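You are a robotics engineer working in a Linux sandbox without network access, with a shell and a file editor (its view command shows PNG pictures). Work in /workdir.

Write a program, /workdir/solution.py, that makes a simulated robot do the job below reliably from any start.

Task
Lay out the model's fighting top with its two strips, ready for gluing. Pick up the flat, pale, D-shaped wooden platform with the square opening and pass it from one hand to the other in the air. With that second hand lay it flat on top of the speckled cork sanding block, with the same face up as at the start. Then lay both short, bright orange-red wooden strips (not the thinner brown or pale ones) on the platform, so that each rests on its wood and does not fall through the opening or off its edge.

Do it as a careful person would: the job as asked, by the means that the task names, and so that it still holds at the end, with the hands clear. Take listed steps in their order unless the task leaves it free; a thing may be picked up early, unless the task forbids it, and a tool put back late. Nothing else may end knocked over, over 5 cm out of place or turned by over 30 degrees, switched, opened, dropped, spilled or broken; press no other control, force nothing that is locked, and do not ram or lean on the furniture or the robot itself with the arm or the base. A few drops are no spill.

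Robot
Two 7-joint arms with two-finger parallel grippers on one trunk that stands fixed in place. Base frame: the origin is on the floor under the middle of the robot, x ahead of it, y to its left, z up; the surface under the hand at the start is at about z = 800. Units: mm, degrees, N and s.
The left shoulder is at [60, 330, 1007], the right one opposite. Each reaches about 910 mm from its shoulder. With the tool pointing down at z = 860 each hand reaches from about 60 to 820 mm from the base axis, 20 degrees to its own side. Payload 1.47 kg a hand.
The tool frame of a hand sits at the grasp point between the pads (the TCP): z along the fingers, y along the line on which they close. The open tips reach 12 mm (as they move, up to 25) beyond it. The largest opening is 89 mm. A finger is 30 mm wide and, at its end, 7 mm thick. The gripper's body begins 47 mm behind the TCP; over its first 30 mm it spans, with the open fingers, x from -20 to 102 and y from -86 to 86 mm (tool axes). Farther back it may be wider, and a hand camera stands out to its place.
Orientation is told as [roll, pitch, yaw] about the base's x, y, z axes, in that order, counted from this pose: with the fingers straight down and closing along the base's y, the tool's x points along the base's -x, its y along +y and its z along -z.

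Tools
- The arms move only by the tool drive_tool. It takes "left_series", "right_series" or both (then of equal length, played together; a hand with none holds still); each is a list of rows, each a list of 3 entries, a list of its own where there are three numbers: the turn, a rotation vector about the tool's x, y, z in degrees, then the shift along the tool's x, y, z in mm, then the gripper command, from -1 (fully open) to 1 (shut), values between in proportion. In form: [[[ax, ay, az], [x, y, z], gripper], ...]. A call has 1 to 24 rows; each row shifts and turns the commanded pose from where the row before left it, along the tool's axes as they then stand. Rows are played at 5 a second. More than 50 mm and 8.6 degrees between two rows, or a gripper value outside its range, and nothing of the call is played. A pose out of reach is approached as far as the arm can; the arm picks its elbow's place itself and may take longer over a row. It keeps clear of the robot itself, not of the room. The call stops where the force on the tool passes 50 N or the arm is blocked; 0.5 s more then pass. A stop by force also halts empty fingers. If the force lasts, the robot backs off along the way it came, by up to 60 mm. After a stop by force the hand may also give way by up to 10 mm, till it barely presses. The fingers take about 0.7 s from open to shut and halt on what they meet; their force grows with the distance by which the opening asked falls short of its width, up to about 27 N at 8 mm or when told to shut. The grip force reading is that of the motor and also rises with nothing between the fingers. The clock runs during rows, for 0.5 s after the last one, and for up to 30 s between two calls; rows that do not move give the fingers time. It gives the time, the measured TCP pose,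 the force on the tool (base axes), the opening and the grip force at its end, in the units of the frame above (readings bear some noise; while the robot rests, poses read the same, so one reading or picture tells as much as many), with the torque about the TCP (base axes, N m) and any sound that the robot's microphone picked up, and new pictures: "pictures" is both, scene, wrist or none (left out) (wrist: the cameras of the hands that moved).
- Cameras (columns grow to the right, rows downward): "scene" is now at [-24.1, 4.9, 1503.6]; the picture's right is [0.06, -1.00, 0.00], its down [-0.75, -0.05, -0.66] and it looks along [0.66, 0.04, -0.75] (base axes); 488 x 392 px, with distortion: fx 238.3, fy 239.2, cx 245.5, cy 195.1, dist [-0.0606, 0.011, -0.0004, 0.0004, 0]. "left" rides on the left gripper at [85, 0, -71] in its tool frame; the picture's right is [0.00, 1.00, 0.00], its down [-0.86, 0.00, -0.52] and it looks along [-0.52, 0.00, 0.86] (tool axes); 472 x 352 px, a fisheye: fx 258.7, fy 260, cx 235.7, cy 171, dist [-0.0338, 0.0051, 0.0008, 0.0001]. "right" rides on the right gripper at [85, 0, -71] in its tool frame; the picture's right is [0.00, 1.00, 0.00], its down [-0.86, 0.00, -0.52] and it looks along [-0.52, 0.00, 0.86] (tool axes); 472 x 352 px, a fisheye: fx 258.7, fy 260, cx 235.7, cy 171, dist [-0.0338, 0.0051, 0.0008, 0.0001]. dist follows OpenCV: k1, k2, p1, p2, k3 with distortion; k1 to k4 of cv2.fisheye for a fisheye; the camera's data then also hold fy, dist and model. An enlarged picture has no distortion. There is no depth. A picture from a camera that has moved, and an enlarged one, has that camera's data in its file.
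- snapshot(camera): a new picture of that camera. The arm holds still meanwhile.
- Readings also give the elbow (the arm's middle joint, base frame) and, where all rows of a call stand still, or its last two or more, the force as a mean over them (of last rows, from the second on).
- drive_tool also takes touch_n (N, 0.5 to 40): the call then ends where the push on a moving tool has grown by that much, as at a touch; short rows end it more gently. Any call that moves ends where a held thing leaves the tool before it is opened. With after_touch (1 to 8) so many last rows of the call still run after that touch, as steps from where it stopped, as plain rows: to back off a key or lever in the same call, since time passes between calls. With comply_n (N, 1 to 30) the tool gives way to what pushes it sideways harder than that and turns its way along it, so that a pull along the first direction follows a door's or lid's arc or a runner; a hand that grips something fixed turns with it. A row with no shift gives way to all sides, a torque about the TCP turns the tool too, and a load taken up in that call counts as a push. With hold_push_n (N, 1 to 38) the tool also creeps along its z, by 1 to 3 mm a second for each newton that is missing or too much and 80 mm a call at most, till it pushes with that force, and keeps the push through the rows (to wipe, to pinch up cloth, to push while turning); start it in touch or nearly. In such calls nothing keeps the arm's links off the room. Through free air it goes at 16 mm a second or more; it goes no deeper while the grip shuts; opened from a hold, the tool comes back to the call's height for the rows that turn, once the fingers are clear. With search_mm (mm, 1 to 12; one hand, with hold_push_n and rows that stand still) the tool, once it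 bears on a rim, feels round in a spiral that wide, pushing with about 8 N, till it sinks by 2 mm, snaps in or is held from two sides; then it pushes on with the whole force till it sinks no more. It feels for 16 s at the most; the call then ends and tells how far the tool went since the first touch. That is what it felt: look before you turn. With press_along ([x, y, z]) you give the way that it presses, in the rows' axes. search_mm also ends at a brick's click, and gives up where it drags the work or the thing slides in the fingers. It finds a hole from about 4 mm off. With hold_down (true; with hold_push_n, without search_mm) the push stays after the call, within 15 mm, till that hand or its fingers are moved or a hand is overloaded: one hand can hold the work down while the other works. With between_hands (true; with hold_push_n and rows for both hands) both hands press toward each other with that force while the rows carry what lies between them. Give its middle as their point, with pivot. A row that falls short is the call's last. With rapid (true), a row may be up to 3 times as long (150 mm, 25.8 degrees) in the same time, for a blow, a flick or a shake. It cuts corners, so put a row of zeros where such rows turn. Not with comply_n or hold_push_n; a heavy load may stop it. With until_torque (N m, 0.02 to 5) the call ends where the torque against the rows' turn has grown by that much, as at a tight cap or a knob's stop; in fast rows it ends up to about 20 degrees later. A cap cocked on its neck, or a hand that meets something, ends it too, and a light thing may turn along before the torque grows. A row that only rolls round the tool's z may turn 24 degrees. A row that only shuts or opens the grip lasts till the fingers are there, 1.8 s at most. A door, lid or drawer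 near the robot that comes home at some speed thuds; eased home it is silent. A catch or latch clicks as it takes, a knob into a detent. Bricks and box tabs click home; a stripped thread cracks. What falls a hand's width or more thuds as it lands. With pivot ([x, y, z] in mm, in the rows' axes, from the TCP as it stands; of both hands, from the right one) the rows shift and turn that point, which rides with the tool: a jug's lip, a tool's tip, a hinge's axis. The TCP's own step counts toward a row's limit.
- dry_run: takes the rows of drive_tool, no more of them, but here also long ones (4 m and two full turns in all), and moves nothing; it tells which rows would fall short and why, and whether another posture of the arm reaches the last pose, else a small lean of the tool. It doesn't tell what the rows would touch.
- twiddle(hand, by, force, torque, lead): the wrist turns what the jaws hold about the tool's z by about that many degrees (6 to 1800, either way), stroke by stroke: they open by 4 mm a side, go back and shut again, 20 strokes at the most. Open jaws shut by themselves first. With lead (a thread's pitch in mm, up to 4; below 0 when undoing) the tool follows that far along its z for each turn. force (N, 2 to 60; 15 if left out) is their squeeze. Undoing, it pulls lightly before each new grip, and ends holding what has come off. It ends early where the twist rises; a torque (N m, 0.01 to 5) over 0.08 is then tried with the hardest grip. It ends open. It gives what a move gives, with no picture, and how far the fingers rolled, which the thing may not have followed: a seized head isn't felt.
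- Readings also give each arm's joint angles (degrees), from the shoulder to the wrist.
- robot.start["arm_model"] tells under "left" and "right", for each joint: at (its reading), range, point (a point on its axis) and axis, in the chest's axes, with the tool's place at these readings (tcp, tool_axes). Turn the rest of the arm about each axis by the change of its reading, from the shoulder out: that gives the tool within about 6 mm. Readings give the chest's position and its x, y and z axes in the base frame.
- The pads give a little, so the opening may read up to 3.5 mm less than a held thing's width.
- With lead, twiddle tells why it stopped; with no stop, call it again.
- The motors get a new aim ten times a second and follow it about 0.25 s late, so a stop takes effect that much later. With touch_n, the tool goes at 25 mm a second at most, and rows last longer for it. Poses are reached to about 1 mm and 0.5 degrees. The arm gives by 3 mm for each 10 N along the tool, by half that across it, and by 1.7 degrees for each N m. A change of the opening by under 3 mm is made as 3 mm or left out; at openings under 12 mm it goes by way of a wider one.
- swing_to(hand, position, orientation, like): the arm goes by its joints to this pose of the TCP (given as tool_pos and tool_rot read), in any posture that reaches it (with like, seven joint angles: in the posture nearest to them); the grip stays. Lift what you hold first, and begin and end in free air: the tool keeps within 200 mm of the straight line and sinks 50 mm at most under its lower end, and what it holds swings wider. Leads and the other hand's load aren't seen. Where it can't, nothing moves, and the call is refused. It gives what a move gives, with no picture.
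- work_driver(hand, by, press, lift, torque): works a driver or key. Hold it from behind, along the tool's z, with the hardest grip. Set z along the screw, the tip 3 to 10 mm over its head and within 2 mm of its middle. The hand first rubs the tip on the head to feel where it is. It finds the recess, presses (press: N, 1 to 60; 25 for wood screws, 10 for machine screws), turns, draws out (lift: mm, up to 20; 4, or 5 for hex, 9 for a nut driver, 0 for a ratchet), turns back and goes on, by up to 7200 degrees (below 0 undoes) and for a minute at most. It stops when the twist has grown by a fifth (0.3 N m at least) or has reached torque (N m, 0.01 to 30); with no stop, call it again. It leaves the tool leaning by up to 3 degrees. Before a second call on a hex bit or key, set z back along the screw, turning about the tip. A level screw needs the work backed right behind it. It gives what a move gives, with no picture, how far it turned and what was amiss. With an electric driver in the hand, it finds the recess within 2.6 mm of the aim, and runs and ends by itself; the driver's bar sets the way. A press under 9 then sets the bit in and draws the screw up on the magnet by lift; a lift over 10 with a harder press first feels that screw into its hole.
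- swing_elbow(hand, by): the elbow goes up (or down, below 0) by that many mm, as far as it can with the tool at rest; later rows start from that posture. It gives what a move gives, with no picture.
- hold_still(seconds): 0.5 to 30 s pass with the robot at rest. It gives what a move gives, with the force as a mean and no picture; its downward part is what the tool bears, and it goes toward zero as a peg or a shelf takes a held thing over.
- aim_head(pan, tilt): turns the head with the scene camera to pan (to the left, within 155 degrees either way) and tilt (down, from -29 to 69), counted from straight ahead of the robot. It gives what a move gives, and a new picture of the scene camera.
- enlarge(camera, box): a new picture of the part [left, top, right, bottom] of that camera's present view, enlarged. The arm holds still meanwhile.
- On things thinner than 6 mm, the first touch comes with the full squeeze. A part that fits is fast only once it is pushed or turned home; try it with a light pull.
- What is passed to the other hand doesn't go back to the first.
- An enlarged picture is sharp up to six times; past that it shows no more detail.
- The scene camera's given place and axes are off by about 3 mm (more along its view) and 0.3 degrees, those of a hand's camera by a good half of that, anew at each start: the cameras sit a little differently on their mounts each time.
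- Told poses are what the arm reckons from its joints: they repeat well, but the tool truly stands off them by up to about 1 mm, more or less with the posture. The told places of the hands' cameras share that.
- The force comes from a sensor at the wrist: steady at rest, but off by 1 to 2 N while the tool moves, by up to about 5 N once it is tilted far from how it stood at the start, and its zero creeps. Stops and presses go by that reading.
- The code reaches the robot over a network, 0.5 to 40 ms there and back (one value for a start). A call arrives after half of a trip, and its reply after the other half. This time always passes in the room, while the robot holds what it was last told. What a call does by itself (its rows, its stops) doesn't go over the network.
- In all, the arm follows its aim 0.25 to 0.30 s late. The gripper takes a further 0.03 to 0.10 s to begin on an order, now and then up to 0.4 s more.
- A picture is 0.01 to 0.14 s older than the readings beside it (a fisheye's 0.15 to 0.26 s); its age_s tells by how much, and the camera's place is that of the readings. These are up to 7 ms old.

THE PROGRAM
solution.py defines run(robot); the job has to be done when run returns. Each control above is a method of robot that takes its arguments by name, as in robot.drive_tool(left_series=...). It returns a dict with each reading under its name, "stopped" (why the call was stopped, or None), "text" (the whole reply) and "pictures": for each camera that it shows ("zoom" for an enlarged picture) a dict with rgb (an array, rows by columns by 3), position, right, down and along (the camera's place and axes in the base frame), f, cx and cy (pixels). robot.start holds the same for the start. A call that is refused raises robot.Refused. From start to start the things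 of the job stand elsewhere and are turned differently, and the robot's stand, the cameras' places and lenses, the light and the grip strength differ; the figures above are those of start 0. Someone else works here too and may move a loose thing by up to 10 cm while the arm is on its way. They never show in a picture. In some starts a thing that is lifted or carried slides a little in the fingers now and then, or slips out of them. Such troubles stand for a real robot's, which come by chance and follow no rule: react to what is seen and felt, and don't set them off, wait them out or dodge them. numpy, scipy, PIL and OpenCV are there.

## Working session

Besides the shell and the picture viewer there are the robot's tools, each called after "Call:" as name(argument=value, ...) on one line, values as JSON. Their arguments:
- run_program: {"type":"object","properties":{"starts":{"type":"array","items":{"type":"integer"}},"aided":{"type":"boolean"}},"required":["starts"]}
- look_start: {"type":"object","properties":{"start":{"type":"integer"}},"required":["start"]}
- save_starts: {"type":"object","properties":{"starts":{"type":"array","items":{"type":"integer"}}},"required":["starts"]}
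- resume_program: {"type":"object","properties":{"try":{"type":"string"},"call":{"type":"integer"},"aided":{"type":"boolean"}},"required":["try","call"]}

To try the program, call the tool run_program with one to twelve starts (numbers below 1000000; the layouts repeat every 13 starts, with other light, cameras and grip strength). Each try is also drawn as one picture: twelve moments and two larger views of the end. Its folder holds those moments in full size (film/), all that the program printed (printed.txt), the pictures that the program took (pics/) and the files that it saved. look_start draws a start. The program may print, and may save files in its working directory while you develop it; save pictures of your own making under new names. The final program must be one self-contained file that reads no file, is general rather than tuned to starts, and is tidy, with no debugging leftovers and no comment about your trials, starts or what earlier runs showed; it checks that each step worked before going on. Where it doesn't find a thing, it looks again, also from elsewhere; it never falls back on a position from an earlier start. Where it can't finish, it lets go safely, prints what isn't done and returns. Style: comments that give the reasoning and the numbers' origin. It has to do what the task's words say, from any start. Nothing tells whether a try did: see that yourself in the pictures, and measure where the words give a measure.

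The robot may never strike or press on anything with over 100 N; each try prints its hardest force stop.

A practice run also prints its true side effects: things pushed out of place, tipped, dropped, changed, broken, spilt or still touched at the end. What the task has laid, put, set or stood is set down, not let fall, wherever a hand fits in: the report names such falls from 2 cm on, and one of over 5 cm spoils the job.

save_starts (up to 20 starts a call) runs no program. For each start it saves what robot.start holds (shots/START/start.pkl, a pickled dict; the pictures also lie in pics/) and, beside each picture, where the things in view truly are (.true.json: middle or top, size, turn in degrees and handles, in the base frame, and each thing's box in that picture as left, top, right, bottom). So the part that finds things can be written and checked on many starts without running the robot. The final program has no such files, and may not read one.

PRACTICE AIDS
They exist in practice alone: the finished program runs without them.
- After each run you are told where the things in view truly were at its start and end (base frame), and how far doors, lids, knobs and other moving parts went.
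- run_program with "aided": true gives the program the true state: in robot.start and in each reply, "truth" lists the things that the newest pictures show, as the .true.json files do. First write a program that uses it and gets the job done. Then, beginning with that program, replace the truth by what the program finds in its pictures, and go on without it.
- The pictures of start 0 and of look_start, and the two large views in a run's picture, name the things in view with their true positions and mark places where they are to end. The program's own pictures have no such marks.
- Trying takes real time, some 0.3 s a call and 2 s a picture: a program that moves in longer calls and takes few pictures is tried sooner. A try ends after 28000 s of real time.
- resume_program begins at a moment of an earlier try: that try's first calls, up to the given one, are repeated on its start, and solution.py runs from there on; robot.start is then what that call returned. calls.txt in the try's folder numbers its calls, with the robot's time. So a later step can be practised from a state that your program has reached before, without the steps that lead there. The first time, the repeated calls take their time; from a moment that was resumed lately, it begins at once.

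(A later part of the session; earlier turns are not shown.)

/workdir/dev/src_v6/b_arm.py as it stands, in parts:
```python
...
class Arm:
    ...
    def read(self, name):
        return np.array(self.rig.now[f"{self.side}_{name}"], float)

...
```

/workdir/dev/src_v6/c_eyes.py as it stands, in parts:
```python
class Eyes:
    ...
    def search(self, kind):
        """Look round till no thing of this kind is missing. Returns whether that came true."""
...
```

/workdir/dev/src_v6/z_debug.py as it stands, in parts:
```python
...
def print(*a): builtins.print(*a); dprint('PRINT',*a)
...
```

```bash
cd /workdir; diff <(cut -d' ' -f1,4 runs/050_start135/calls.txt) <(cut -d' ' -f1,4 runs/051_start135/calls.txt) | head; paste <(cut -d' ' -f1,2,4 runs/050_start135/calls.txt) <(cut -d' ' -f2 runs/051_start135/calls.txt) | awk '{d=$2-$4; if (d-p>0.25||p-d>0.25) print $0, d-p; p=d}'; python - <<'E'
import re
for l in open('/workdir/runs/051_start135/debug.txt'):
    m=re.search(r'F \[([^\]]*)\]',l)
    if m and max(abs(float(x)) for x in m.group(1).split())>3.5: print(l[:200].rstrip())
E
cat runs/050_start135/printed.txt; ls runs/050_start135 runs/050_start135/film
```

```text
37 65.8 drive_tool	64.1 0.5
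47 80.7 drive_tool	78.5 0.3
51 87.4 swing_to	85.7 -0.6
68 114.1 drive_tool	111.6 0.9
71 120.9 drive_tool	119.2 -0.8
85 145.5 drive_tool	143.5 0.3
91 152.9 drive_tool	151.2 -0.3
164 262.5 drive_tool	261.3 -0.4
168 269.3 swing_to	269.1 -0.9
147 t238 r 3 p [ 909.9 -227.5  829. ] r [  -0.   60. -156.] q [-16  79  42  56 -27   0 -23] ez 1020 w 20.0 F [-0.2 -1.2  3.6]
148 t239 r 1 p [ 909.9 -227.5  828.7] r [  -0.   60. -156.] q [-16  80  42  56 -27   0 -23] ez 1020 w 4.8 F [-0.1 -0.8  4. ]
Done: the platform lies on the block with both strips on it.
runs/050_start135:
calls.txt
film
film.png
pics
printed.txt
solution.py

runs/050_start135/film:
00_0s.png
01_16s.png
02_35s.png
03_58s.png
04_77s.png
05_99s.png
06_121s.png
07_146s.png
08_172s.png
09_202s.png
10_242s.png
11_269s.png
```

```bash
cd /workdir; for n in 37 47 68 71 85 91 164; do grep -B2 -E "^$n t" runs/051_start135/debug.txt | cut -c1-170; echo; done; python - <<'E'
import re,glob,collections,numpy as np
H=collections.defaultdict(list)
for f in sorted(glob.glob('/workdir/runs/0[3-5]*/debug.txt')):
    t=open(f).read()
    if 'GHOST' in t: continue
    for m in re.finditer(r"<< lower (\S+)\n   TRUE after lower (.*)\n.*\n>> take (\w+) \('(\w+)', (-?\d+), (\d+)\) \('(\w+)'.*\n.*\n(.*)\n(.*)\n",t):
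        h=float(m.group(1)); kind=m.group(7); z=re.findall(r"\('%s', array\(\[[^\]]*?, +(\d+)\.\]"%{'platform':'figh','strip':'notc'}[kind],m.group(2))
        if not z: continue
        miss='missed' in m.group(9)
        H[(kind,'cross' if int(m.group(5))%180 else 'side',min(map(int,z)),miss)].append(h)
for k,v in sorted(H.items()): print(k,len(v),np.percentile(v,[0,10,50,90,100]).round(1))
E
```

```text
36 t63 l 3 p [780.7  96.1 829.2] r [   0.   32. -176.] q [ 17  49   2  78 -31  26  48] ez 1158 w 66.0 F [-0.1  0.1 -0.3] 
>> take left ('carry', 90, 32) ('platform', array([780.6,  95.7, 804.5]), np.float64(274.3))
37 t64 l 1 p [780.9  96.  830. ] r [   0.   32. -176.] q [ 17  49   2  78 -31  26  48] ez 1158 w 56.3 F [0.1 0.5 1.6] 

   TRUE after lower [('figh', array([587.,  90., 802.]), -85.0)]
46 t78 l 3 p [587.1  89.6 827.8] r [  -0.   32. -175.] q [ 32  21  -8 122 -55  15  82] ez 1260 w 56.3 F [ 0.   0.2 -0.5] 
47 t78 l 1 p [587.1  89.6 827.8] r [  -0.   32. -175.] q [ 32  21  -8 122 -55  15  82] ez 1260 w 66.9 F [-0.1  0.3 -0.4] 

66 t110 r 5 p [588.5  58.3 875.8] r [  0.  58. -85.] q [-33  79  77 100 -29  32 -63] ez 1050 w 73.9 F [-0.4 -0.8  0.5] 
>> approach 
68 t112 r 5 p [556.2  -1.3 894.8] r [ -0.  58. -90.] q [-47  74  79 117 -30  25 -59] ez 1077 w 73.9 F [-0.7 -0.9  0.8] 

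69 t113 r 4 p [556.3  -1.5 894.8] r [ -0.  58. -90.] q [-47  74  79 117 -30  25 -59] ez 1077 w 73.9 F [-0.7 -1.   0.9] 
<< approach ('right', (array([556.2,  29.2, 875. ]), -90))
71 t119 l 24 p [579.7  96.6 942. ] r [  0.  31. 138.] q [ -5   6  29 126  20  20 -36] ez 1294 w 84.7 F [ 0.3  0.  -0.4] 

82 t134 r 5 p [503.5 -77.2 989.7] r [  0.  58. -90.] q [-69  70  95 129 -26  36 -55] ez 1108 w 88.9 F [-0.5 -1.   1. ] 
83 t138 SWING right p [  50.5 -729.8 1090.2] q [-78 -31 -10 132  -7  59   6] ez 1282 None
85 t144 l 15 p [ 446.5 -136.5  895.7] r [   0.   60. -180.] q [ 50  52  33  88  82 -75 -51] ez 1151 w 73.9 F [-0.1  0.4 -0.7] 

>> lower Stance(point=array([ 447.3, -136. ,  844.9]), yaw=np.float64(0.014855864403847896), lean=np.float64(59.900340771093))
90 t148 l 6 p [ 446.7 -135.9  854.4] r [   0.   60. -179.] q [ 52  57  31  87  80 -75 -46] ez 1128 w 73.9 F [ 0.2  0.4 -0.9] 
91 t151 l 16 p [ 446.7 -136.4  845.7] r [   0.   60. -179.] q [ 52  58  31  87  79 -75 -46] ez 1121 w 73.9 F [0.  0.4 0. ] TOUCH

162 t258 r 1 p [ 452.5 -160.8  859.7] r [ -1.  60. 178.] q [ 32  22  17 159  51 -66  -3] ez 1258 w 14.7 F [-0.2 -0.5  1.4] 
163 t260 r 5 p [ 452.7 -159.2  913.9] r [  0.  60. 179.] q [ 33   7  19 159  61 -55 -14] ez 1290 w 14.7 F [-0.1 -0.5  1.7] 
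164 t261 r 1 p [ 452.6 -159.7  913.9] r [  0.  60. 179.] q [ 33   7  19 159  61 -55 -14] ez 1290 w 88.9 F [-0.2 -0.5  1.6] 

('platform', 'cross', 805, False) 7 [1.4 1.5 1.9 2.6 2.7]
('platform', 'cross', 805, True) 2 [4.3 4.3 4.4 4.5 4.5]
('platform', 'side', 802, False) 18 [-2.4 -1.8 -0.2  0.2  0.6]
('platform', 'side', 802, True) 2 [-1.4 -1.1 -0.2  0.7  0.9]
('platform', 'side', 805, False) 24 [-1.1  0.5  1.4  1.8  3. ]
('platform', 'side', 832, False) 1 [-5.4 -5.4 -5.4 -5.4 -5.4]
('strip', 'side', 802, False) 31 [-2.4 -1.8 -1.5 -1.  -0. ]
('strip', 'side', 802, True) 2 [-1.6 -1.6 -1.6 -1.6 -1.6]
('strip', 'side', 805, False) 30 [0.8 1.  1.5 2.5 3.2]
('strip', 'side', 805, True) 3 [1.3 1.3 1.3 2.6 2.9]
```

```bash
cd /workdir; cat > solution.py <<'E'
def run(robot):
    print(robot.start["text"][:900])
E
```

```text
(no output)
```

Call:
resume_program(try="050_start135", call=37)

```text
start 135: the program ran to its end; ended at 66 s after 0 calls; force stops 0; side effects: cutting mat is still touched; fighting top is still touched; picture: runs/052_start135/film.png
truly, at the start (base frame, mm): fighting top middle [781.0, 97.0, 805.0], turned -86.0 degrees; sanding block middle [464.0, -134.0, 815.0], turned -180.0 degrees; notched trestletree middle [456.0, -28.0, 802.0], turned -78.0 degrees; pin vice middle [721.0, 191.0, 810.0], turned -22.0 degrees; glue tube middle [748.0, 206.0, 807.0], turned -141.0 degrees; marker cap middle [755.0, 276.0, 807.0], turned 156.0 degrees; steel rule middle [761.0, 270.0, 803.0], turned 151.0 degrees; nail file middle [782.0, 149.0, 805.0], turned -12.0 degrees; black bottle cap middle [789.0, 175.0, 807.0], turned -90.0 degrees; paper scrap middle [795.0, 198.0, 804.0], its own corners [[770.0, 210.0, 803.0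], [774.0, 163.0, 803.0], [834.0, 188.0, 804.0], [815.0, 219.0, 806.0]], 100% lying open; cotton rag middle [740.0, -398.0, 801.0], its own corners [[664.0, -344.0, 801.0], [665.0, -346.0, 803.0], [815.0, -348.0, 802.0], [814.0, -347.0, 801.0]], 52% lying open
truly, at the end (base frame, mm): fighting top middle [781.0, 95.0, 805.0], turned -86.0 degrees; sanding block middle [464.0, -134.0, 815.0], turned -180.0 degrees; notched trestletree middle [921.0, -221.0, 805.0], turned 24.0 degrees; notched trestletree middle [456.0, -28.0, 802.0], turned -78.0 degrees; nail file middle [782.0, 149.0, 805.0], turned -12.0 degrees; black bottle cap middle [789.0, 175.0, 807.0], turned -90.0 degrees; paper scrap middle [795.0, 198.0, 804.0], its own corners [[770.0, 210.0, 803.0], [774.0, 163.0, 803.0], [834.0, 188.0, 804.0], [815.0, 219.0, 806.0]], 100% lying open; glue tube middle [748.0, 206.0, 807.0], turned -141.0 degrees; cutting mat middle [885.0, 50.0, 801.0], turned -90.0 degrees; pin vice middle [721.0, 191.0, 810.0], turned -22.0 degrees; empty zip bag middle [796.0, -20.0, 804.0], its own corners [[774.0, 56.0, 804.0], [729.0, -71.0, 804.0], [816.0, -102.0, 804.0], [861.0, 24.0, 804.0]], 100% lying open; narrow lime strip middle [824.0, 215.0, 804.0], turned 151.0 degrees; lime strip middle [806.0, 232.0, 804.0], turned 151.0 degrees; abrasive paper middle [893.0, 201.0, 808.0], its own corners [[865.0, 252.0, 811.0], [836.0, 190.0, 812.0], [945.0, 181.0, 813.0], [953.0, 227.0, 803.0]], 95% lying open; flat marker middle [807.0, 253.0, 807.0], turned 156.0 degrees; steel rule middle [761.0, 270.0, 803.0], turned 151.0 degrees
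truly, parts that move: serving bobbin slides from 0 (shut) to 130 (open) mm: 0 at the start, 0 to 0 on the way, 0 at the end; serving crank turns from 0 (shut) to 360 (open) degrees: -0 at the start, -0 to -0 on the way, -0 at the end; serving lay shaft turns from 0 (shut) to 360 (open) degrees: -0 at the start, -0 to -0 on the way, -0 at the end
t: 65.8
left_tool_pos: [780.3, 94.8, 829.7]
left_tool_rot: [0.1, 32.0, -175.5]
left_contact_force: [0.2, -0.1, 1.9]
left_mean force: [-0.13, 0.09, 1.07]
left_wrist_torque: [-0.01, -0.02, -0.02]
left_width: 56.3
left_gripper_force: 9.9
left_joint angles: [19.2, 49.3, 0.5, 78.0, -30.2, 26.1, 48.1]
left_elbow: [302.0, 245.1, 1158.0]
right_tool_pos: [51.6, -730.5, 1090.4]
right_tool_rot: [0.1, 20.1, 88.8]
right_contact_force: [0.0, 0.4, 0.4]
right_mean force: [0.06, 0.5, 0.36]
right_wrist_torque: [-0.06, 0.0, 0.01]
right_width: 88.9
right_gripper_force: 0.1
right_joint angles: [-78.1, -31.7, -10.2, 132.0, -7.7, 59.4, 6.3]
right_elbow: [28.0, -223.9, 1283.1]
left joints allow a turn about the tool's z of: [240.0, -170.0]
chest position: [-0.1, 0.0, 1007.0]
chest axes: [[1.0, 0.0, 0.0001], [0.0, 1.0, 0.0], [-0.0001, 0.0, 1.0]]
head pan, tilt: [-21.2, 43.2]
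```

```bash
cd /workdir; cat > solution.py <<'E'
def run(robot):
    print(robot.start["text"][:420])
E
sed -n '/^13[0-9] t/,$p' runs/051_start135/debug.txt | grep -E "^[0-9]+ t|>> (take|set_down|lower|reach)" | cut -c1-150
```

```text
130 t205 l 1 p [ 470.6 -113.4  916.3] r [   0.   10. -180.] q [ 16  29  40  94 -30  59  67] ez 1243 w 88.9 F [-0.1  0.2 -0.6] 
>> reach_for ('strip', array([ 936. , -224.9,  804.5]), -155.3) 
133 t208 l 5 p [429.8 -69.1 989.9] r [   0.   10. -180.] q [  8  11  45 104 -18  62  60] ez 1286 w 88.9 F [ 0.  -0.1 -0.5] 
134 t210 SWING left p [ 322.9  631.4 1090.1] q [-59 -31   8 132   5  59  -4] ez 1284 None
136 t216 r 24 p [ 605.5 -266.3  973.4] r [   0.   20. -174.] q [-30   2  37 120  -2  37   2] ez 1298 w 88.9 F [ 0.1 -0.5  1. ] 
137 t218 r 9 p [ 705.6 -255.   895.2] r [   0.   60. -155.] q [-36  38  37 123 -27 -28 -10] ez 1212 w 88.9 F [-0.2 -1.1  1.3] 
138 t228 r 9 p [ 924.4 -230.6  881.1] r [  -0.   60. -156.] q [-15  77  45  51 -26   7 -24] ez 1035 w 88.9 F [-0.1 -0.9  1.7] 
141 t230 r 5 p [ 909.6 -227.7  857.8] r [   0.   60. -156.] q [-17  75  41  58 -26   0 -21] ez 1041 w 20.0 F [-0.2 -1.2  1.8] 
>> lower Stance(point=array([ 909.7, -227.5,  827.1]), yaw=24.158422191384574, lean=60)
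142 t232 r 7 p [ 909.8 -227.3  833. ] r [   0.   60. -155.] q [-16  79  43  56 -27   0 -23] ez 1023 w 20.0 F [-0.3 -1.2  1.5] 
143 t234 r 10 p [ 910.3 -227.3  828.8] r [   0.   60. -156.] q [-16  79  42  55 -27   0 -23] ez 1020 w 19.6 F [ 0.2 -1.3  2.2] TOUCH
144 t235 r 2 p [ 910.3 -227.   828.8] r [   0.   60. -156.] q [-16  79  42  55 -27   0 -23] ez 1020 w 19.6 F [-0.1 -1.4  1.8] 
145 t236 r 7 p [ 909.9 -227.9  829. ] r [  -0.   60. -156.] q [-16  79  42  56 -27   0 -23] ez 1020 w 19.6 F [ 0.1 -1.4  2.6] TOUCH
146 t237 r 2 p [ 909.9 -227.5  829. ] r [   0.   60. -156.] q [-16  79  42  56 -27   0 -23] ez 1020 w 19.6 F [-0.2 -1.4  2. ] 
147 t238 r 3 p [ 909.9 -227.5  829. ] r [  -0.   60. -156.] q [-16  79  42  56 -27   0 -23] ez 1020 w 20.0 F [-0.2 -1.2  3.6] 
>> take right ('carry', 180, 60) ('strip', array([ 921.5, -222.2,  804.5]), -155.8)
148 t239 r 1 p [ 909.9 -227.5  828.7] r [  -0.   60. -156.] q [-16  80  42  56 -27   0 -23] ez 1020 w 4.8 F [-0.1 -0.8  4. ] 
149 t241 r 5 p [ 910.2 -227.3  883.2] r [   0.   60. -156.] q [-17  72  41  60 -25   2 -20] ez 1057 w 4.8 F [-0.1 -1.1  1.5] 
151 t244 r 15 p [ 451.3 -162.3  897.4] r [   0.   60. -180.] q [ 32  11  19 161  56 -58 -10] ez 1283 w 4.8 F [ 0.1 -0.7  1.6] 
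152 t246 r 4 p [ 452.8 -160.   899. ] r [   0.   60. -180.] q [ 32  11  19 161  56 -58 -10] ez 1284 w 4.8 F [ 0.  -0.6  1.8] 
>> set_down right [ 465.5 -160.7  836. ] 179.0708362688996 
155 t249 r 4 p [ 452.2 -160.9  883.4] r [ -1.  60. 179.] q [ 32  15  18 160  54 -60  -7] ez 1276 w 4.8 F [-0.2 -0.7  1.6] 
>> lower Stance(point=array([ 452.6, -160.5,  858.4]), yaw=np.float64(359.0708362688996), lean=60)
156 t251 r 6 p [ 453.4 -160.   867.4] r [  0.  60. 179.] q [ 33  20  17 159  53 -64  -5] ez 1264 w 4.8 F [-0.1 -0.5  1.7] 
157 t253 r 15 p [ 452.9 -160.6  858.6] r [  0.  60. 179.] q [ 33  22  17 159  52 -66  -3] ez 1258 w 4.8 F [ 0.3 -0.5  1.9] TOUCH
158 t254 r 2 p [ 452.8 -160.6  858.6] r [  0.  60. 179.] q [ 33  22  17 159  52 -66  -3] ez 1258 w 4.8 F [ 0.1 -0.7  1.8] 
161 t257 r 3 p [ 452.6 -160.6  859.8] r [  0.  60. 179.] q [ 33  22  17 159  52 -65  -4] ez 1259 w 4.8 F [ 0.1 -0.7  1.6] 
162 t258 r 1 p [ 452.5 -160.8  859.7] r [ -1.  60. 178.] q [ 32  22  17 159  51 -66  -3] ez 1258 w 14.7 F [-0.2 -0.5  1.4] 
163 t260 r 5 p [ 452.7 -159.2  913.9] r [  0.  60. 179.] q [ 33   7  19 159  61 -55 -14] ez 1290 w 14.7 F [-0.1 -0.5  1.7] 
164 t261 r 1 p [ 452.6 -159.7  913.9] r [  0.  60. 179.] q [ 33   7  19 159  61 -55 -14] ez 1290 w 88.9 F [-0.2 -0.5  1.6] 
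167 t265 r 5 p [ 397.8 -184.1  990.4] r [  0.  60. 179.] q [ 39 -18  24 162  91 -44 -40] ez 1299 w 88.9 F [-0.1 -0.5  1.6] 
168 t269 SWING right p [  52.4 -730.  1089.9] q [-78 -31 -10 132  -7  59   6] ez 1282 None
```

Call:
resume_program(try="050_start135", call=152)

```text
start 135: the program ran to its end; ended at 248 s after 0 calls; force stops 0; side effects: trestletree is still touched; picture: runs/053_start135/film.png
truly, at the start (base frame, mm): fighting top middle [781.0, 97.0, 805.0], turned -86.0 degrees; sanding block middle [464.0, -134.0, 815.0], turned -180.0 degrees; notched trestletree middle [456.0, -28.0, 802.0], turned -78.0 degrees; pin vice middle [721.0, 191.0, 810.0], turned -22.0 degrees; glue tube middle [748.0, 206.0, 807.0], turned -141.0 degrees; marker cap middle [755.0, 276.0, 807.0], turned 156.0 degrees; steel rule middle [761.0, 270.0, 803.0], turned 151.0 degrees; nail file middle [782.0, 149.0, 805.0], turned -12.0 degrees; black bottle cap middle [789.0, 175.0, 807.0], turned -90.0 degrees; paper scrap middle [795.0, 198.0, 804.0], its own corners [[770.0, 210.0, 803.0], [774.0, 163.0, 803.0], [834.0, 188.0, 804.0], [815.0, 219.0, 806.0]], 100% lying open; cotton rag middle [740.0, -398.0, 801.0], its own corners [[664.0, -344.0, 801.0], [665.0, -346.0, 803.0], [815.0, -348.0, 802.0], [814.0, -347.0, 801.0]], 52% lying open
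truly, at the end (base frame, mm): fighting top middle [463.0, -136.0, 832.0], turned 0.0 degrees; sanding block middle [464.0, -134.0, 815.0], turned -180.0 degrees; notched trestletree middle [465.0, -159.0, 876.0], turned -1.0 degrees; notched trestletree middle [463.0, -114.0, 835.0], turned 0.0 degrees; walnut batten middle [741.0, 37.0, 804.0], turned -129.0 degrees; empty zip bag middle [796.0, -20.0, 804.0], its own corners [[774.0, 56.0, 804.0], [729.0, -71.0, 804.0], [816.0, -102.0, 804.0], [861.0, 24.0, 804.0]], 100% lying open; cotton rag middle [740.0, -398.0, 801.0], its own corners [[664.0, -344.0, 801.0], [665.0, -346.0, 803.0], [815.0, -348.0, 802.0], [814.0, -347.0, 801.0]], 52% lying open; wood chip middle [736.0, 127.0, 804.0], turned -159.0 degrees; wood chip middle [752.0, 132.0, 804.0], turned -57.0 degrees; pin vice middle [721.0, 191.0, 810.0], turned -22.0 degrees
truly, parts that move: drill quill slides from 0 (shut) to 30 (open) mm: -0 at the start, -0 to -0 on the way, -0 at the end; drill feed lever turns from 0 (shut) to 60 (open) degrees: -0 at the start, -0 to -0 on the way, -0 at the end; serving bobbin slides from 0 (shut) to 130 (open) mm: 0 at the start, 0 to 0 on the way, 0 at the end
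t: 247.8
left_tool_pos: [323.3, 631.1, 1090.0]
left_tool_rot: [0.1, 19.9, -131.3]
left_contact_force: [-0.1, 0.1, -0.3]
left_mean force: [-0.27, 0.11, -0.42]
left_wrist_torque: [-0.01, -0.03, -0.01]
left_width: 88.9
left_gripper_force: 0.1
left_joint angles: [-35.4, -31.7, -10.5, 131.9, -7.6, 59.6, 6.0]
left_elbow: [-35.0, 274.1, 1283.0]
right_tool_pos: [453.8, -161.4, 899.9]
right_tool_rot: [0.0, 59.7, -179.8]
right
```

```bash
cd /workdir; cat > solution.py <<'E'
def run(robot):
    s = robot.start
    print(s["stopped"]); print({k: s[k] for k in s if k.startswith("right")})
E
tail -18 runs/050_start135/calls.txt | tr '\n' ';'
```

```text
151 246.1 s drive_tool;152 247.4 s drive_tool;153 247.5 s snapshot;154 247.5 s enlarge;155 250.4 s drive_tool;156 252.2 s drive_tool;157 254.7 s drive_tool;158 255.7 s drive_tool;159 255.7 s snapshot;160 255.8 s enlarge;161 258.6 s drive_tool;162 259.6 s drive_tool;163 261.1 s drive_tool;164 262.5 s drive_tool;165 262.6 s snapshot;166 262.6 s enlarge;167 265.7 s drive_tool;168 269.3 s swing_to;
```

Call:
resume_program(try="050_start135", call=167)

```text
start 135: the program ran to its end; ended at 266 s after 0 calls; force stops 0; side effects: none; picture: runs/054_start135/film.png
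truly, at the start (base frame, mm): fighting top middle [781.0, 97.0, 805.0], turned -86.0 degrees; sanding block middle [464.0, -134.0, 815.0], turned -180.0 degrees; notched trestletree middle [456.0, -28.0, 802.0], turned -78.0 degrees; pin vice middle [721.0, 191.0, 810.0], turned -22.0 degrees; glue tube middle [748.0, 206.0, 807.0], turned -141.0 degrees; marker cap middle [755.0, 276.0, 807.0], turned 156.0 degrees; steel rule middle [761.0, 270.0, 803.0], turned 151.0 degrees; nail file middle [782.0, 149.0, 805.0], turned -12.0 degrees; black bottle cap middle [789.0, 175.0, 807.0], turned -90.0 degrees; paper scrap middle [795.0, 198.0, 804.0], its own corners [[770.0, 210.0, 803.0], [774.0, 163.0, 803.0], [834.0, 188.0, 804.0], [815.0, 219.0, 806.0]], 100% lying open; cotton rag middle [740.0, -398.0, 801.0], its own corners [[664.0, -344.0, 801.0], [665.0, -346.0, 803.0], [815.0, -348.0, 802.0], [814.0, -347.0, 801.0]], 52% lying open
truly, at the end (base frame, mm): fighting top middle [463.0, -136.0, 832.0], turned 0.0 degrees; sanding block middle [464.0, -134.0, 815.0], turned -180.0 degrees; notched trestletree middle [466.0, -160.0, 835.0], turned -1.0 degrees; notched trestletree middle [463.0, -114.0, 835.0], turned 0.0 degrees; cotton rag middle [740.0, -398.0, 801.0], its own corners [[664.0, -344.0, 801.0], [665.0, -346.0, 803.0], [815.0, -348.0, 802.0], [814.0, -347.0, 801.0]], 52% lying open; walnut batten middle [741.0, 37.0, 804.0], turned -129.0 degrees
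None
{'right_tool_pos': [399.1, -186.0, 990.4], 'right_tool_rot': [0.3, 59.8, 179.8], 'right_contact_force': [-0.1, -0.8, 1.4], 'right_mean force': [-0.6, -1.15, 1.69], 'right_wrist_torque': [0.05, 0.18, 0.11], 'right_width': 88.9, 'right_gripper_force': 0.1, 'right_joint angles': [39.7, -19.5, 23.1, 163.0, 91.1, -43.7, -41.6], 'right_elbow': [7.0, -346.9, 1299.1], "right joints allow a turn about the tool's z of": [210.0, -130.0]}
```

Call:
resume_program(try="050_start135", call=168)

```text
start 135: the program ran to its end; ended at 270 s after 0 calls; force stops 0; side effects: none; picture: runs/055_start135/film.png
truly, at the start (base frame, mm): fighting top middle [781.0, 97.0, 805.0], turned -86.0 degrees; sanding block middle [464.0, -134.0, 815.0], turned -180.0 degrees; notched trestletree middle [456.0, -28.0, 802.0], turned -78.0 degrees; pin vice middle [721.0, 191.0, 810.0], turned -22.0 degrees; glue tube middle [748.0, 206.0, 807.0], turned -141.0 degrees; marker cap middle [755.0, 276.0, 807.0], turned 156.0 degrees; steel rule middle [761.0, 270.0, 803.0], turned 151.0 degrees; nail file middle [782.0, 149.0, 805.0], turned -12.0 degrees; black bottle cap middle [789.0, 175.0, 807.0], turned -90.0 degrees; paper scrap middle [795.0, 198.0, 804.0], its own corners [[770.0, 210.0, 803.0], [774.0, 163.0, 803.0], [834.0, 188.0, 804.0], [815.0, 219.0, 806.0]], 100% lying open; cotton rag middle [740.0, -398.0, 801.0], its own corners [[664.0, -344.0, 801.0], [665.0, -346.0, 803.0], [815.0, -348.0, 802.0], [814.0, -347.0, 801.0]], 52% lying open
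truly, at the end (base frame, mm): fighting top middle [463.0, -136.0, 832.0], turned 0.0 degrees; sanding block middle [464.0, -134.0, 815.0], turned -180.0 degrees
None
{'right_tool_pos': [51.8, -729.8, 1090.2], 'right_tool_rot': [0.2, 20.1, 88.8], 'right_contact_force': [0.0, 0.5, 0.3], 'right_wrist_torque': [-0.07, 0.0, 0.02], 'right_width': 88.9, 'right_gripper_force': 0.0, 'right_joint angles': [-78.4, -31.8, -9.8, 132.1, -7.6, 59.4, 6.3], 'right_elbow': [28.8, -222.9, 1283.0]}
```

```bash
cd /workdir; ls runs/055_start135; tail -3 runs/055_start135/calls.txt; python - <<'E'
A=[l.split() for l in open('runs/050_start135/calls.txt')];B=[l.split() for l in open('runs/051_start135/calls.txt')]
D={l.split()[0]:l[:130].rstrip() for l in open('runs/051_start135/debug.txt') if l[0].isdigit()}
for i in range(1,len(A)):
    a=float(A[i][1])-float(A[i-1][1]); b=float(B[i][1])-float(B[i-1][1])
    if abs(a-b)>0.15: print(f'{a:.1f} {b:.1f}',D.get(A[i][0],A[i]))
print([ (A[i][0],round(float(A[i][1])-float(B[i][1]),1)) for i in range(0,len(A),6)])
E
grep -n -E "^(7[1-9]|8[0-2]) t|HOLD" runs/051_start135/debug.txt | cut -c1-170
```

```text
calls.txt
film
film.png
printed.txt
solution.py
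166 262.6 s enlarge
167 266.2 s drive_tool
168 270.0 s swing_to
3.0 2.8 6 enlarge {'camera': 'scene', 'box': [195, 215, 251, 261]}
2.2 2.0 10 enlarge {'camera': 'scene', 'box': [133, 184, 173, 217]}
3.0 2.8 11 enlarge {'camera': 'scene', 'box': [196, 144, 281, 195]}
1.7 1.2 37 t64 l 1 p [780.9  96.  830. ] r [   0.   32. -176.] q [ 17  49   2  78 -31  26  48] ez 1158 w 56.3 F [0.1 0.5 1.6]
2.6 2.4 44 t75 l 15 p [587.   89.7 826.9] r [  -0.   32. -174.] q [ 32  21  -8 122 -56  15  83] ez 1259 w 56.3 F [0.2 0.1 0.1] TOUCH
1.2 0.9 47 t78 l 1 p [587.1  89.6 827.8] r [  -0.   32. -175.] q [ 32  21  -8 122 -55  15  82] ez 1260 w 66.9 F [-0.1  0.3 -0.4]
1.2 1.0 49 t81 l 1 p [586.3  89.3 882.5] r [  -0.   32. -175.] q [ 30  14  -3 122 -46  21  72] ez 1278 w 88.9 F [ 0.   0.  -0.5]
2.2 2.8 51 t86 SWING left p [ 324.2  630.7 1090.1] q [-35 -31 -10 132  -7  59   6] ez 1283 None
2.4 1.5 68 t112 r 5 p [556.2  -1.3 894.8] r [ -0.  58. -90.] q [-47  74  79 117 -30  25 -59] ez 1077 w 73.9 F [-0.7 -0.9  0.8]
5.4 6.2 71 t119 l 24 p [579.7  96.6 942. ] r [  0.  31. 138.] q [ -5   6  29 126  20  20 -36] ez 1294 w 84.7 F [ 0.3  0.  -0.4]
5.7 5.4 85 t144 l 15 p [ 446.5 -136.5  895.7] r [   0.   60. -180.] q [ 50  52  33  88  82 -75 -51] ez 1151 w 73.9 F [-0.1  0.4 -0.7]
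2.4 2.7 91 t151 l 16 p [ 446.7 -136.4  845.7] r [   0.   60. -179.] q [ 52  58  31  87  79 -75 -46] ez 1121 w 73.9 F [0.  0.4 0. ] TOUCH
3.6 3.8 101 t161 l 5 p [408.6 -89.9 990.6] r [ -0.  60. 180.] q [ 46  33  38 102  92 -76 -54] ez 1227 w 88.9 F [-0.1  0.2 -0.7]
5.6 5.4 136 t216 r 24 p [ 605.5 -266.3  973.4] r [   0.   20. -174.] q [-30   2  37 120  -2  37   2] ez 1298 w 88.9 F [ 0.1 -0.5  1. ]
1.2 1.0 148 t239 r 1 p [ 909.9 -227.5  828.7] r [  -0.   60. -156.] q [-16  80  42  56 -27   0 -23] ez 1020 w 4.8 F [-0.1 -0.8  4. ]
2.9 3.1 155 t249 r 4 p [ 452.2 -160.9  883.4] r [ -1.  60. 179.] q [ 32  15  18 160  54 -60  -7] ez 1276 w 4.8 F [-0.2 -0.7  1.6]
2.5 2.3 157 t253 r 15 p [ 452.9 -160.6  858.6] r [  0.  60. 179.] q [ 33  22  17 159  52 -66  -3] ez 1258 w 4.8 F [ 0.3 -0.5  1.9] TOUCH
1.4 1.8 164 t261 r 1 p [ 452.6 -159.7  913.9] r [  0.  60. 179.] q [ 33   7  19 159  61 -55 -14] ez 1290 w 88.9 F [-0.2 -0.5  1.6]
3.1 3.3 167 t265 r 5 p [ 397.8 -184.1  990.4] r [  0.  60. 179.] q [ 39 -18  24 162  91 -44 -40] ez 1299 w 88.9 F [-0.1 -0.5  1.6]
3.6 4.5 168 t269 SWING right p [  52.4 -730.  1089.9] q [-78 -31 -10 132  -7  59   6] ez 1282 None
[('1', 0.0), ('7', 0.4), ('13', 0.8), ('19', 0.8), ('25', 0.9), ('31', 1.0), ('37', 1.7), ('43', 1.7), ('49', 2.3), ('55', 1.7), ('61', 1.8), ('67', 1.6), ('73', 1.7), ('79', 1.7), ('85', 2.0), ('91', 1.7), ('97', 1.8), ('103', 1.6), ('109', 1.5), ('115', 1.5), ('121', 1.4), ('127', 1.2), ('133', 1.2), ('139', 1.3), ('145', 1.4), ('151', 1.6), ('157', 1.6), ('163', 1.6)]
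128:71 t119 l 24 p [579.7  96.6 942. ] r [  0.  31. 138.] q [ -5   6  29 126  20  20 -36] ez 1294 w 84.7 F [ 0.3  0.  -0.4] 
129:72 t122 l 10 p [556.8 107.7 921.9] r [ 0. 60. 90.] q [ -29   21   38  117   59   56 -124] ez 1264 w 84.7 F [ 0.3  0.1 -0.6] 
130:73 t123 l 4 p [556.2 106.8 921.7] r [-0. 60. 90.] q [ -29   21   38  117   60   56 -125] ez 1264 w 84.7 F [ 0.1  0.1 -0.5] 
131:   HOLD before [-0.   0.  36.1] 58 err [-0.5 -1.1 -0.9] -0.0 tilt 0
135:   HOLD after [-0.4 -0.  35.4] 58.3 err [-0.5 -1.9 -0.9] -0.0 tilt 0
136:76 t125 r 3 p [555.8  -0.6 893.4] r [  1.  58. -90.] q [-47  73  79 117 -30  25 -59] ez 1077 w 73.9 F [-0.5 -0.9  0.7] 
137:77 t126 l 4 p [556.1  81.2 907. ] r [-0. 60. 90.] q [ -27   24   39  117   61   52 -125] ez 1257 w 84.7 F [ 0.   0.  -0.6] 
138:78 t129 l 10 p [555.6  47.  886.9] r [ 0. 60. 90.] q [ -22   28   40  116   62   46 -125] ez 1246 w 84.7 F [ 0.1  0.1 -0.5] 
139:79 t130 l 1 p [556.3  47.1 887.3] r [ 0. 60. 90.] q [ -22   28   40  116   63   46 -125] ez 1246 w 73.9 F [ 1.2  1.5 -0.3] 
140:80 t131 r 1 p [555.7  -1.  893.5] r [  1.  58. -90.] q [-47  74  79 117 -30  25 -59] ez 1077 w 88.9 F [-0.5 -0.8  1. ] 
141:81 t133 r 6 p [555.7 -47.6 922.6] r [ -0.  58. -91.] q [-56  73  83 119 -28  32 -60] ez 1086 w 88.9 F [-0.5 -1.   1.1] 
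145:82 t134 r 5 p [503.5 -77.2 989.7] r [  0.  58. -90.] q [-69  70  95 129 -26  36 -55] ez 1108 w 88.9 F [-0.5 -1.   1. ] 
150:   HOLD before [-1.4  0.  21.2] 60 err [0.7 0.4 0.3] -0.1 tilt 0
154:   HOLD after [-1.9  0.  20.4] 59.9 err [-0.2  0.4  0.3] -0.1 tilt 0
```

```bash
cd /workdir; cat > solution.py <<'E'
def run(robot):
    s = robot.start
    print("STOPPED:", s["stopped"], s["t"], s["left_contact_force"], s["right_contact_force"])
E
for d in 053 054 055; do paste <(cut -d' ' -f1,2 runs/050_start135/calls.txt) <(cut -d' ' -f2 runs/${d}_start135/calls.txt) | awk 'NF==3{d=$2-$3; if (d-p>0.12||p-d>0.12) printf "%s:%.1f ", $1, d-p; p=d}'; echo; done; grep -l "force stops [1-9]" -r runs/*/printed.txt 2>/dev/null | head
```

```text
123:-0.4 136:0.3 143:0.2 148:-0.2 
152:-0.4 157:-0.3 
167:-0.5 168:-0.2 
```

Call:
resume_program(try="050_start135", call=37)

```text
start 135: the program ran to its end; ended at 66 s after 0 calls; force stops 0; side effects: cutting mat is still touched; fighting top is still touched; picture: runs/056_start135/film.png
truly, at the start (base frame, mm): fighting top middle [781.0, 97.0, 805.0], turned -86.0 degrees; sanding block middle [464.0, -134.0, 815.0], turned -180.0 degrees; notched trestletree middle [456.0, -28.0, 802.0], turned -78.0 degrees; pin vice middle [721.0, 191.0, 810.0], turned -22.0 degrees; glue tube middle [748.0, 206.0, 807.0], turned -141.0 degrees; marker cap middle [755.0, 276.0, 807.0], turned 156.0 degrees; steel rule middle [761.0, 270.0, 803.0], turned 151.0 degrees; nail file middle [782.0, 149.0, 805.0], turned -12.0 degrees; black bottle cap middle [789.0, 175.0, 807.0], turned -90.0 degrees; paper scrap middle [795.0, 198.0, 804.0], its own corners [[770.0, 210.0, 803.0], [774.0, 163.0, 803.0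], [834.0, 188.0, 804.0], [815.0, 219.0, 806.0]], 100% lying open; cotton rag middle [740.0, -398.0, 801.0], its own corners [[664.0, -344.0, 801.0], [665.0, -346.0, 803.0], [815.0, -348.0, 802.0], [814.0, -347.0, 801.0]], 52% lying open
truly, at the end (base frame, mm): fighting top middle [781.0, 95.0, 805.0], turned -86.0 degrees; sanding block middle [464.0, -134.0, 815.0], turned -180.0 degrees; notched trestletree middle [921.0, -221.0, 805.0], turned 24.0 degrees; notched trestletree middle [456.0, -28.0, 802.0], turned -78.0 degrees; wood chip middle [752.0, 132.0, 804.0], turned -57.0 degrees; nail file middle [782.0, 149.0, 805.0], turned -12.0 degrees; wood chip middle [736.0, 127.0, 804.0], turned -159.0 degrees; walnut batten middle [741.0, 37.0, 804.0], turned -129.0 degrees; black bottle cap middle [789.0, 175.0, 807.0], turned -90.0 degrees; paper scrap middle [795.0, 198.0, 804.0], its own corners [[770.0, 210.0, 803.0], [774.0, 163.0, 803.0], [834.0, 188.0, 804.0], [815.0, 219.0, 806.0]], 100% lying open; glue tube middle [748.0, 206.0, 807.0], turned -141.0 degrees; cutting mat middle [885.0, 50.0, 801.0], turned -90.0 degrees; pin vice middle [721.0, 191.0, 810.0], turned -22.0 degrees; crosstree middle [896.0, 109.0, 804.0], turned -50.0 degrees; empty zip bag middle [796.0, -20.0, 804.0], its own corners [[774.0, 56.0, 804.0], [729.0, -71.0, 804.0], [816.0, -102.0, 804.0], [861.0, 24.0, 804.0]], 100% lying open; narrow lime strip middle [824.0, 215.0, 804.0], turned 151.0 degrees
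STOPPED: None 65.8 [0.2, -0.1, 1.9] [0.0, 0.4, 0.4]
```

```bash
cd /workdir; sed -n '/^10[1-9] t/,/^130 t/p' runs/051_start135/debug.txt | grep -E "^[0-9]+ t|>> (take|set_down|lower|reach)" | cut -c1-150; sed -n 119,125p runs/050_start135/calls.txt | tr '\n' ';'; echo;  sed -n 119,125p runs/053_start135/calls.txt | tr '\n' ';'
```

```text
101 t161 l 5 p [408.6 -89.9 990.6] r [ -0.  60. 180.] q [ 46  33  38 102  92 -76 -54] ez 1227 w 88.9 F [-0.1  0.2 -0.7] 
102 t165 SWING left p [ 323.   630.5 1090.2] q [-59 -31   7 132   6  59  -5] ez 1284 None
104 t170 l 24 p [469.  -36.9 969.9] r [ -0.  20. 138.] q [-30   8  74 120 -14  38  10] ez 1294 w 88.9 F [ 0.1  0.1 -0.5] 
105 t172 l 9 p [465.6 -34.1 894.6] r [  0.  10. 101.] q [-21  31  68 113 -31  49 -17] ez 1247 w 88.9 F [ 0.1 -0.1 -0.6] 
106 t174 l 4 p [465.  -33.8 883.7] r [  0.  10. 101.] q [-20  32  67 114 -32  47 -17] ez 1243 w 88.9 F [ 0.  -0.1 -0.4] 
109 t176 l 5 p [456.6 -35.1 858.5] r [  0.  10. 102.] q [-17  33  64 116 -34  44 -14] ez 1240 w 20.0 F [-0.1 -0.2 -0.3] 
>> lower Stance(point=array([456.3, -35. , 829. ]), yaw=281.91940643142004, lean=10)
110 t178 l 7 p [456.4 -35.4 835.9] r [ -0.  10. 102.] q [-15  34  60 117 -36  41 -12] ez 1234 w 20.0 F [-0.1 -0.1 -0.5] 
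111 t180 l 11 p [456.7 -35.  827.5] r [  0.  10. 102.] q [-15  35  59 117 -37  40 -12] ez 1231 w 20.0 F [ 0.1  0.  -0.1] TOUCH
112 t181 l 2 p [456.8 -35.  827.5] r [  0.  10. 102.] q [-15  35  59 117 -37  40 -12] ez 1231 w 20.0 F [ 0.1  0.1 -0.3] 
113 t182 l 3 p [456.2 -35.1 827.6] r [ -0.  10. 102.] q [-14  35  59 117 -37  40 -12] ez 1230 w 20.0 F [0.  0.3 2.1] 
>> take left ('carry', 180, 10) ('strip', array([455.2, -30.2, 804.5]), 101.9)
114 t183 l 1 p [455.9 -35.2 827.4] r [ -0.  10. 102.] q [-14  35  59 117 -37  40 -12] ez 1230 w 4.8 F [-1.  -0.3  2.1] 
115 t185 l 5 p [455.9 -34.9 881.9] r [  0.  10. 102.] q [-20  30  66 115 -30  47 -16] ez 1249 w 4.8 F [-0.1 -0.1 -0.6] 
117 t188 l 14 p [ 469.7 -113.   899.8] r [   0.   10. -180.] q [ 15  30  41  96 -32  56  69] ez 1239 w 4.8 F [ 0.1  0.2 -0.5] 
118 t190 l 4 p [ 470.4 -113.4  900.6] r [ -0.  10. 180.] q [ 16  30  40  95 -32  58  69] ez 1238 w 4.8 F [ 0.   0.  -0.6] 
>> set_down left [ 465.3 -113.5  836. ] 179.99206886752373 
121 t193 l 4 p [ 470.1 -114.2  884.8] r [   0.   10. -180.] q [ 16  31  40  97 -34  55  70] ez 1235 w 4.8 F [ 0.   0.  -0.6] 
>> lower Stance(point=array([ 470.3, -113.5,  860.1]), yaw=np.float64(359.9920688675237), lean=10)
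122 t195 l 6 p [ 470.7 -112.5  868.9] r [ -0.  10. 180.] q [ 17  32  38  98 -35  53  71] ez 1231 w 4.8 F [ 0.   0.  -0.5] 
123 t197 l 15 p [ 470.8 -113.4  860.6] r [   0.   10. -180.] q [ 17  33  38  98 -35  52  71] ez 1229 w 4.8 F [0.  0.1 0.1] TOUCH
124 t198 l 2 p [ 470.9 -113.4  860.5] r [   0.   10. -180.] q [ 17  33  38  98 -35  53  71] ez 1228 w 4.8 F [ 0.1 -0.1 -0.5] 
127 t201 l 3 p [ 470.6 -114.   862. ] r [ -0.  10. 180.] q [ 17  33  38  97 -35  53  71] ez 1228 w 4.8 F [ 0.   0.  -0.5] 
128 t202 l 1 p [ 470.9 -113.6  861.5] r [ -0.  10. 180.] q [ 17  33  38  97 -35  53  71] ez 1228 w 14.7 F [ 0.   0.1 -0.4] 
129 t204 l 5 p [ 470.6 -113.4  916.4] r [   0.   10. -180.] q [ 16  29  40  94 -30  59  67] ez 1243 w 14.7 F [-0.2  0.1 -0.8] 
130 t205 l 1 p [ 470.6 -113.4  916.3] r [   0.   10. -180.] q [ 16  29  40  94 -30  59  67] ez 1243 w 88.9 F [-0.1  0.2 -0.6] 
119 191.3 s snapshot;120 191.3 s enlarge;121 194.3 s drive_tool;122 196.1 s drive_tool;123 198.5 s drive_tool;124 199.4 s drive_tool;125 199.5 s snapshot;
119 191.4 s snapshot;120 191.5 s enlarge;121 194.5 s drive_tool;122 196.2 s drive_tool;123 199.0 s drive_tool;124 200.0 s drive_tool;125 200.0 s snapshot;
```

Call:
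resume_program(try="050_start135", call=123)

```text
start 135: the program ran to its end; ended at 199 s after 0 calls; force stops 0; side effects: fighting top is still touched; trestletree is still touched; picture: runs/057_start135/film.png
truly, at the start (base frame, mm): fighting top middle [781.0, 97.0, 805.0], turned -86.0 degrees; sanding block middle [464.0, -134.0, 815.0], turned -180.0 degrees; notched trestletree middle [456.0, -28.0, 802.0], turned -78.0 degrees; pin vice middle [721.0, 191.0, 810.0], turned -22.0 degrees; glue tube middle [748.0, 206.0, 807.0], turned -141.0 degrees; marker cap middle [755.0, 276.0, 807.0], turned 156.0 degrees; steel rule middle [761.0, 270.0, 803.0], turned 151.0 degrees; nail file middle [782.0, 149.0, 805.0], turned -12.0 degrees; black bottle cap middle [789.0, 175.0, 807.0], turned -90.0 degrees; paper scrap middle [795.0, 198.0, 804.0], its own corners [[770.0, 210.0, 803.0], [774.0, 163.0, 803.0], [834.0, 188.0, 804.0], [815.0, 219.0, 806.0]], 100% lying open; cotton rag middle [740.0, -398.0, 801.0], its own corners [[664.0, -344.0, 801.0], [665.0, -346.0, 803.0], [815.0, -348.0, 802.0], [814.0, -347.0, 801.0]], 52% lying open
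truly, at the end (base frame, mm): fighting top middle [463.0, -136.0, 832.0], turned 0.0 degrees; sanding block middle [464.0, -134.0, 815.0], turned -180.0 degrees; notched trestletree middle [921.0, -221.0, 805.0], turned 24.0 degrees; walnut batten middle [741.0, 37.0, 804.0], turned -129.0 degrees; empty zip bag middle [796.0, -20.0, 804.0], its own corners [[774.0, 56.0, 804.0], [729.0, -71.0, 804.0], [816.0, -102.0, 804.0], [861.0, 24.0, 804.0]], 100% lying open; wood chip middle [736.0, 127.0, 804.0], turned -159.0 degrees; wood chip middle [752.0, 132.0, 804.0], turned -57.0 degrees; cotton rag middle [740.0, -398.0, 801.0], its own corners [[664.0, -344.0, 801.0], [665.0, -346.0, 803.0], [815.0, -348.0, 802.0], [814.0, -347.0, 801.0]], 52% lying open; pin vice middle [721.0, 191.0, 810.0], turned -22.0 degrees; nail file middle [782.0, 149.0, 805.0], turned -12.0 degrees; glue tube middle [748.0, 206.0, 807.0], turned -141.0 degrees; glue tube cap middle [736.0, 221.0, 810.0], turned -141.0 degrees; black bottle cap middle [789.0, 175.0, 807.0], turned -90.0 degrees
STOPPED: stopped in row 11 (left hand): the force on the tool changed by as much as was asked; the commanded pose now lies on the row's line, as far along as the tool got 199.0 [-0.3, 0.4, 0.7] [0.0, 0.7, 0.5]
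```

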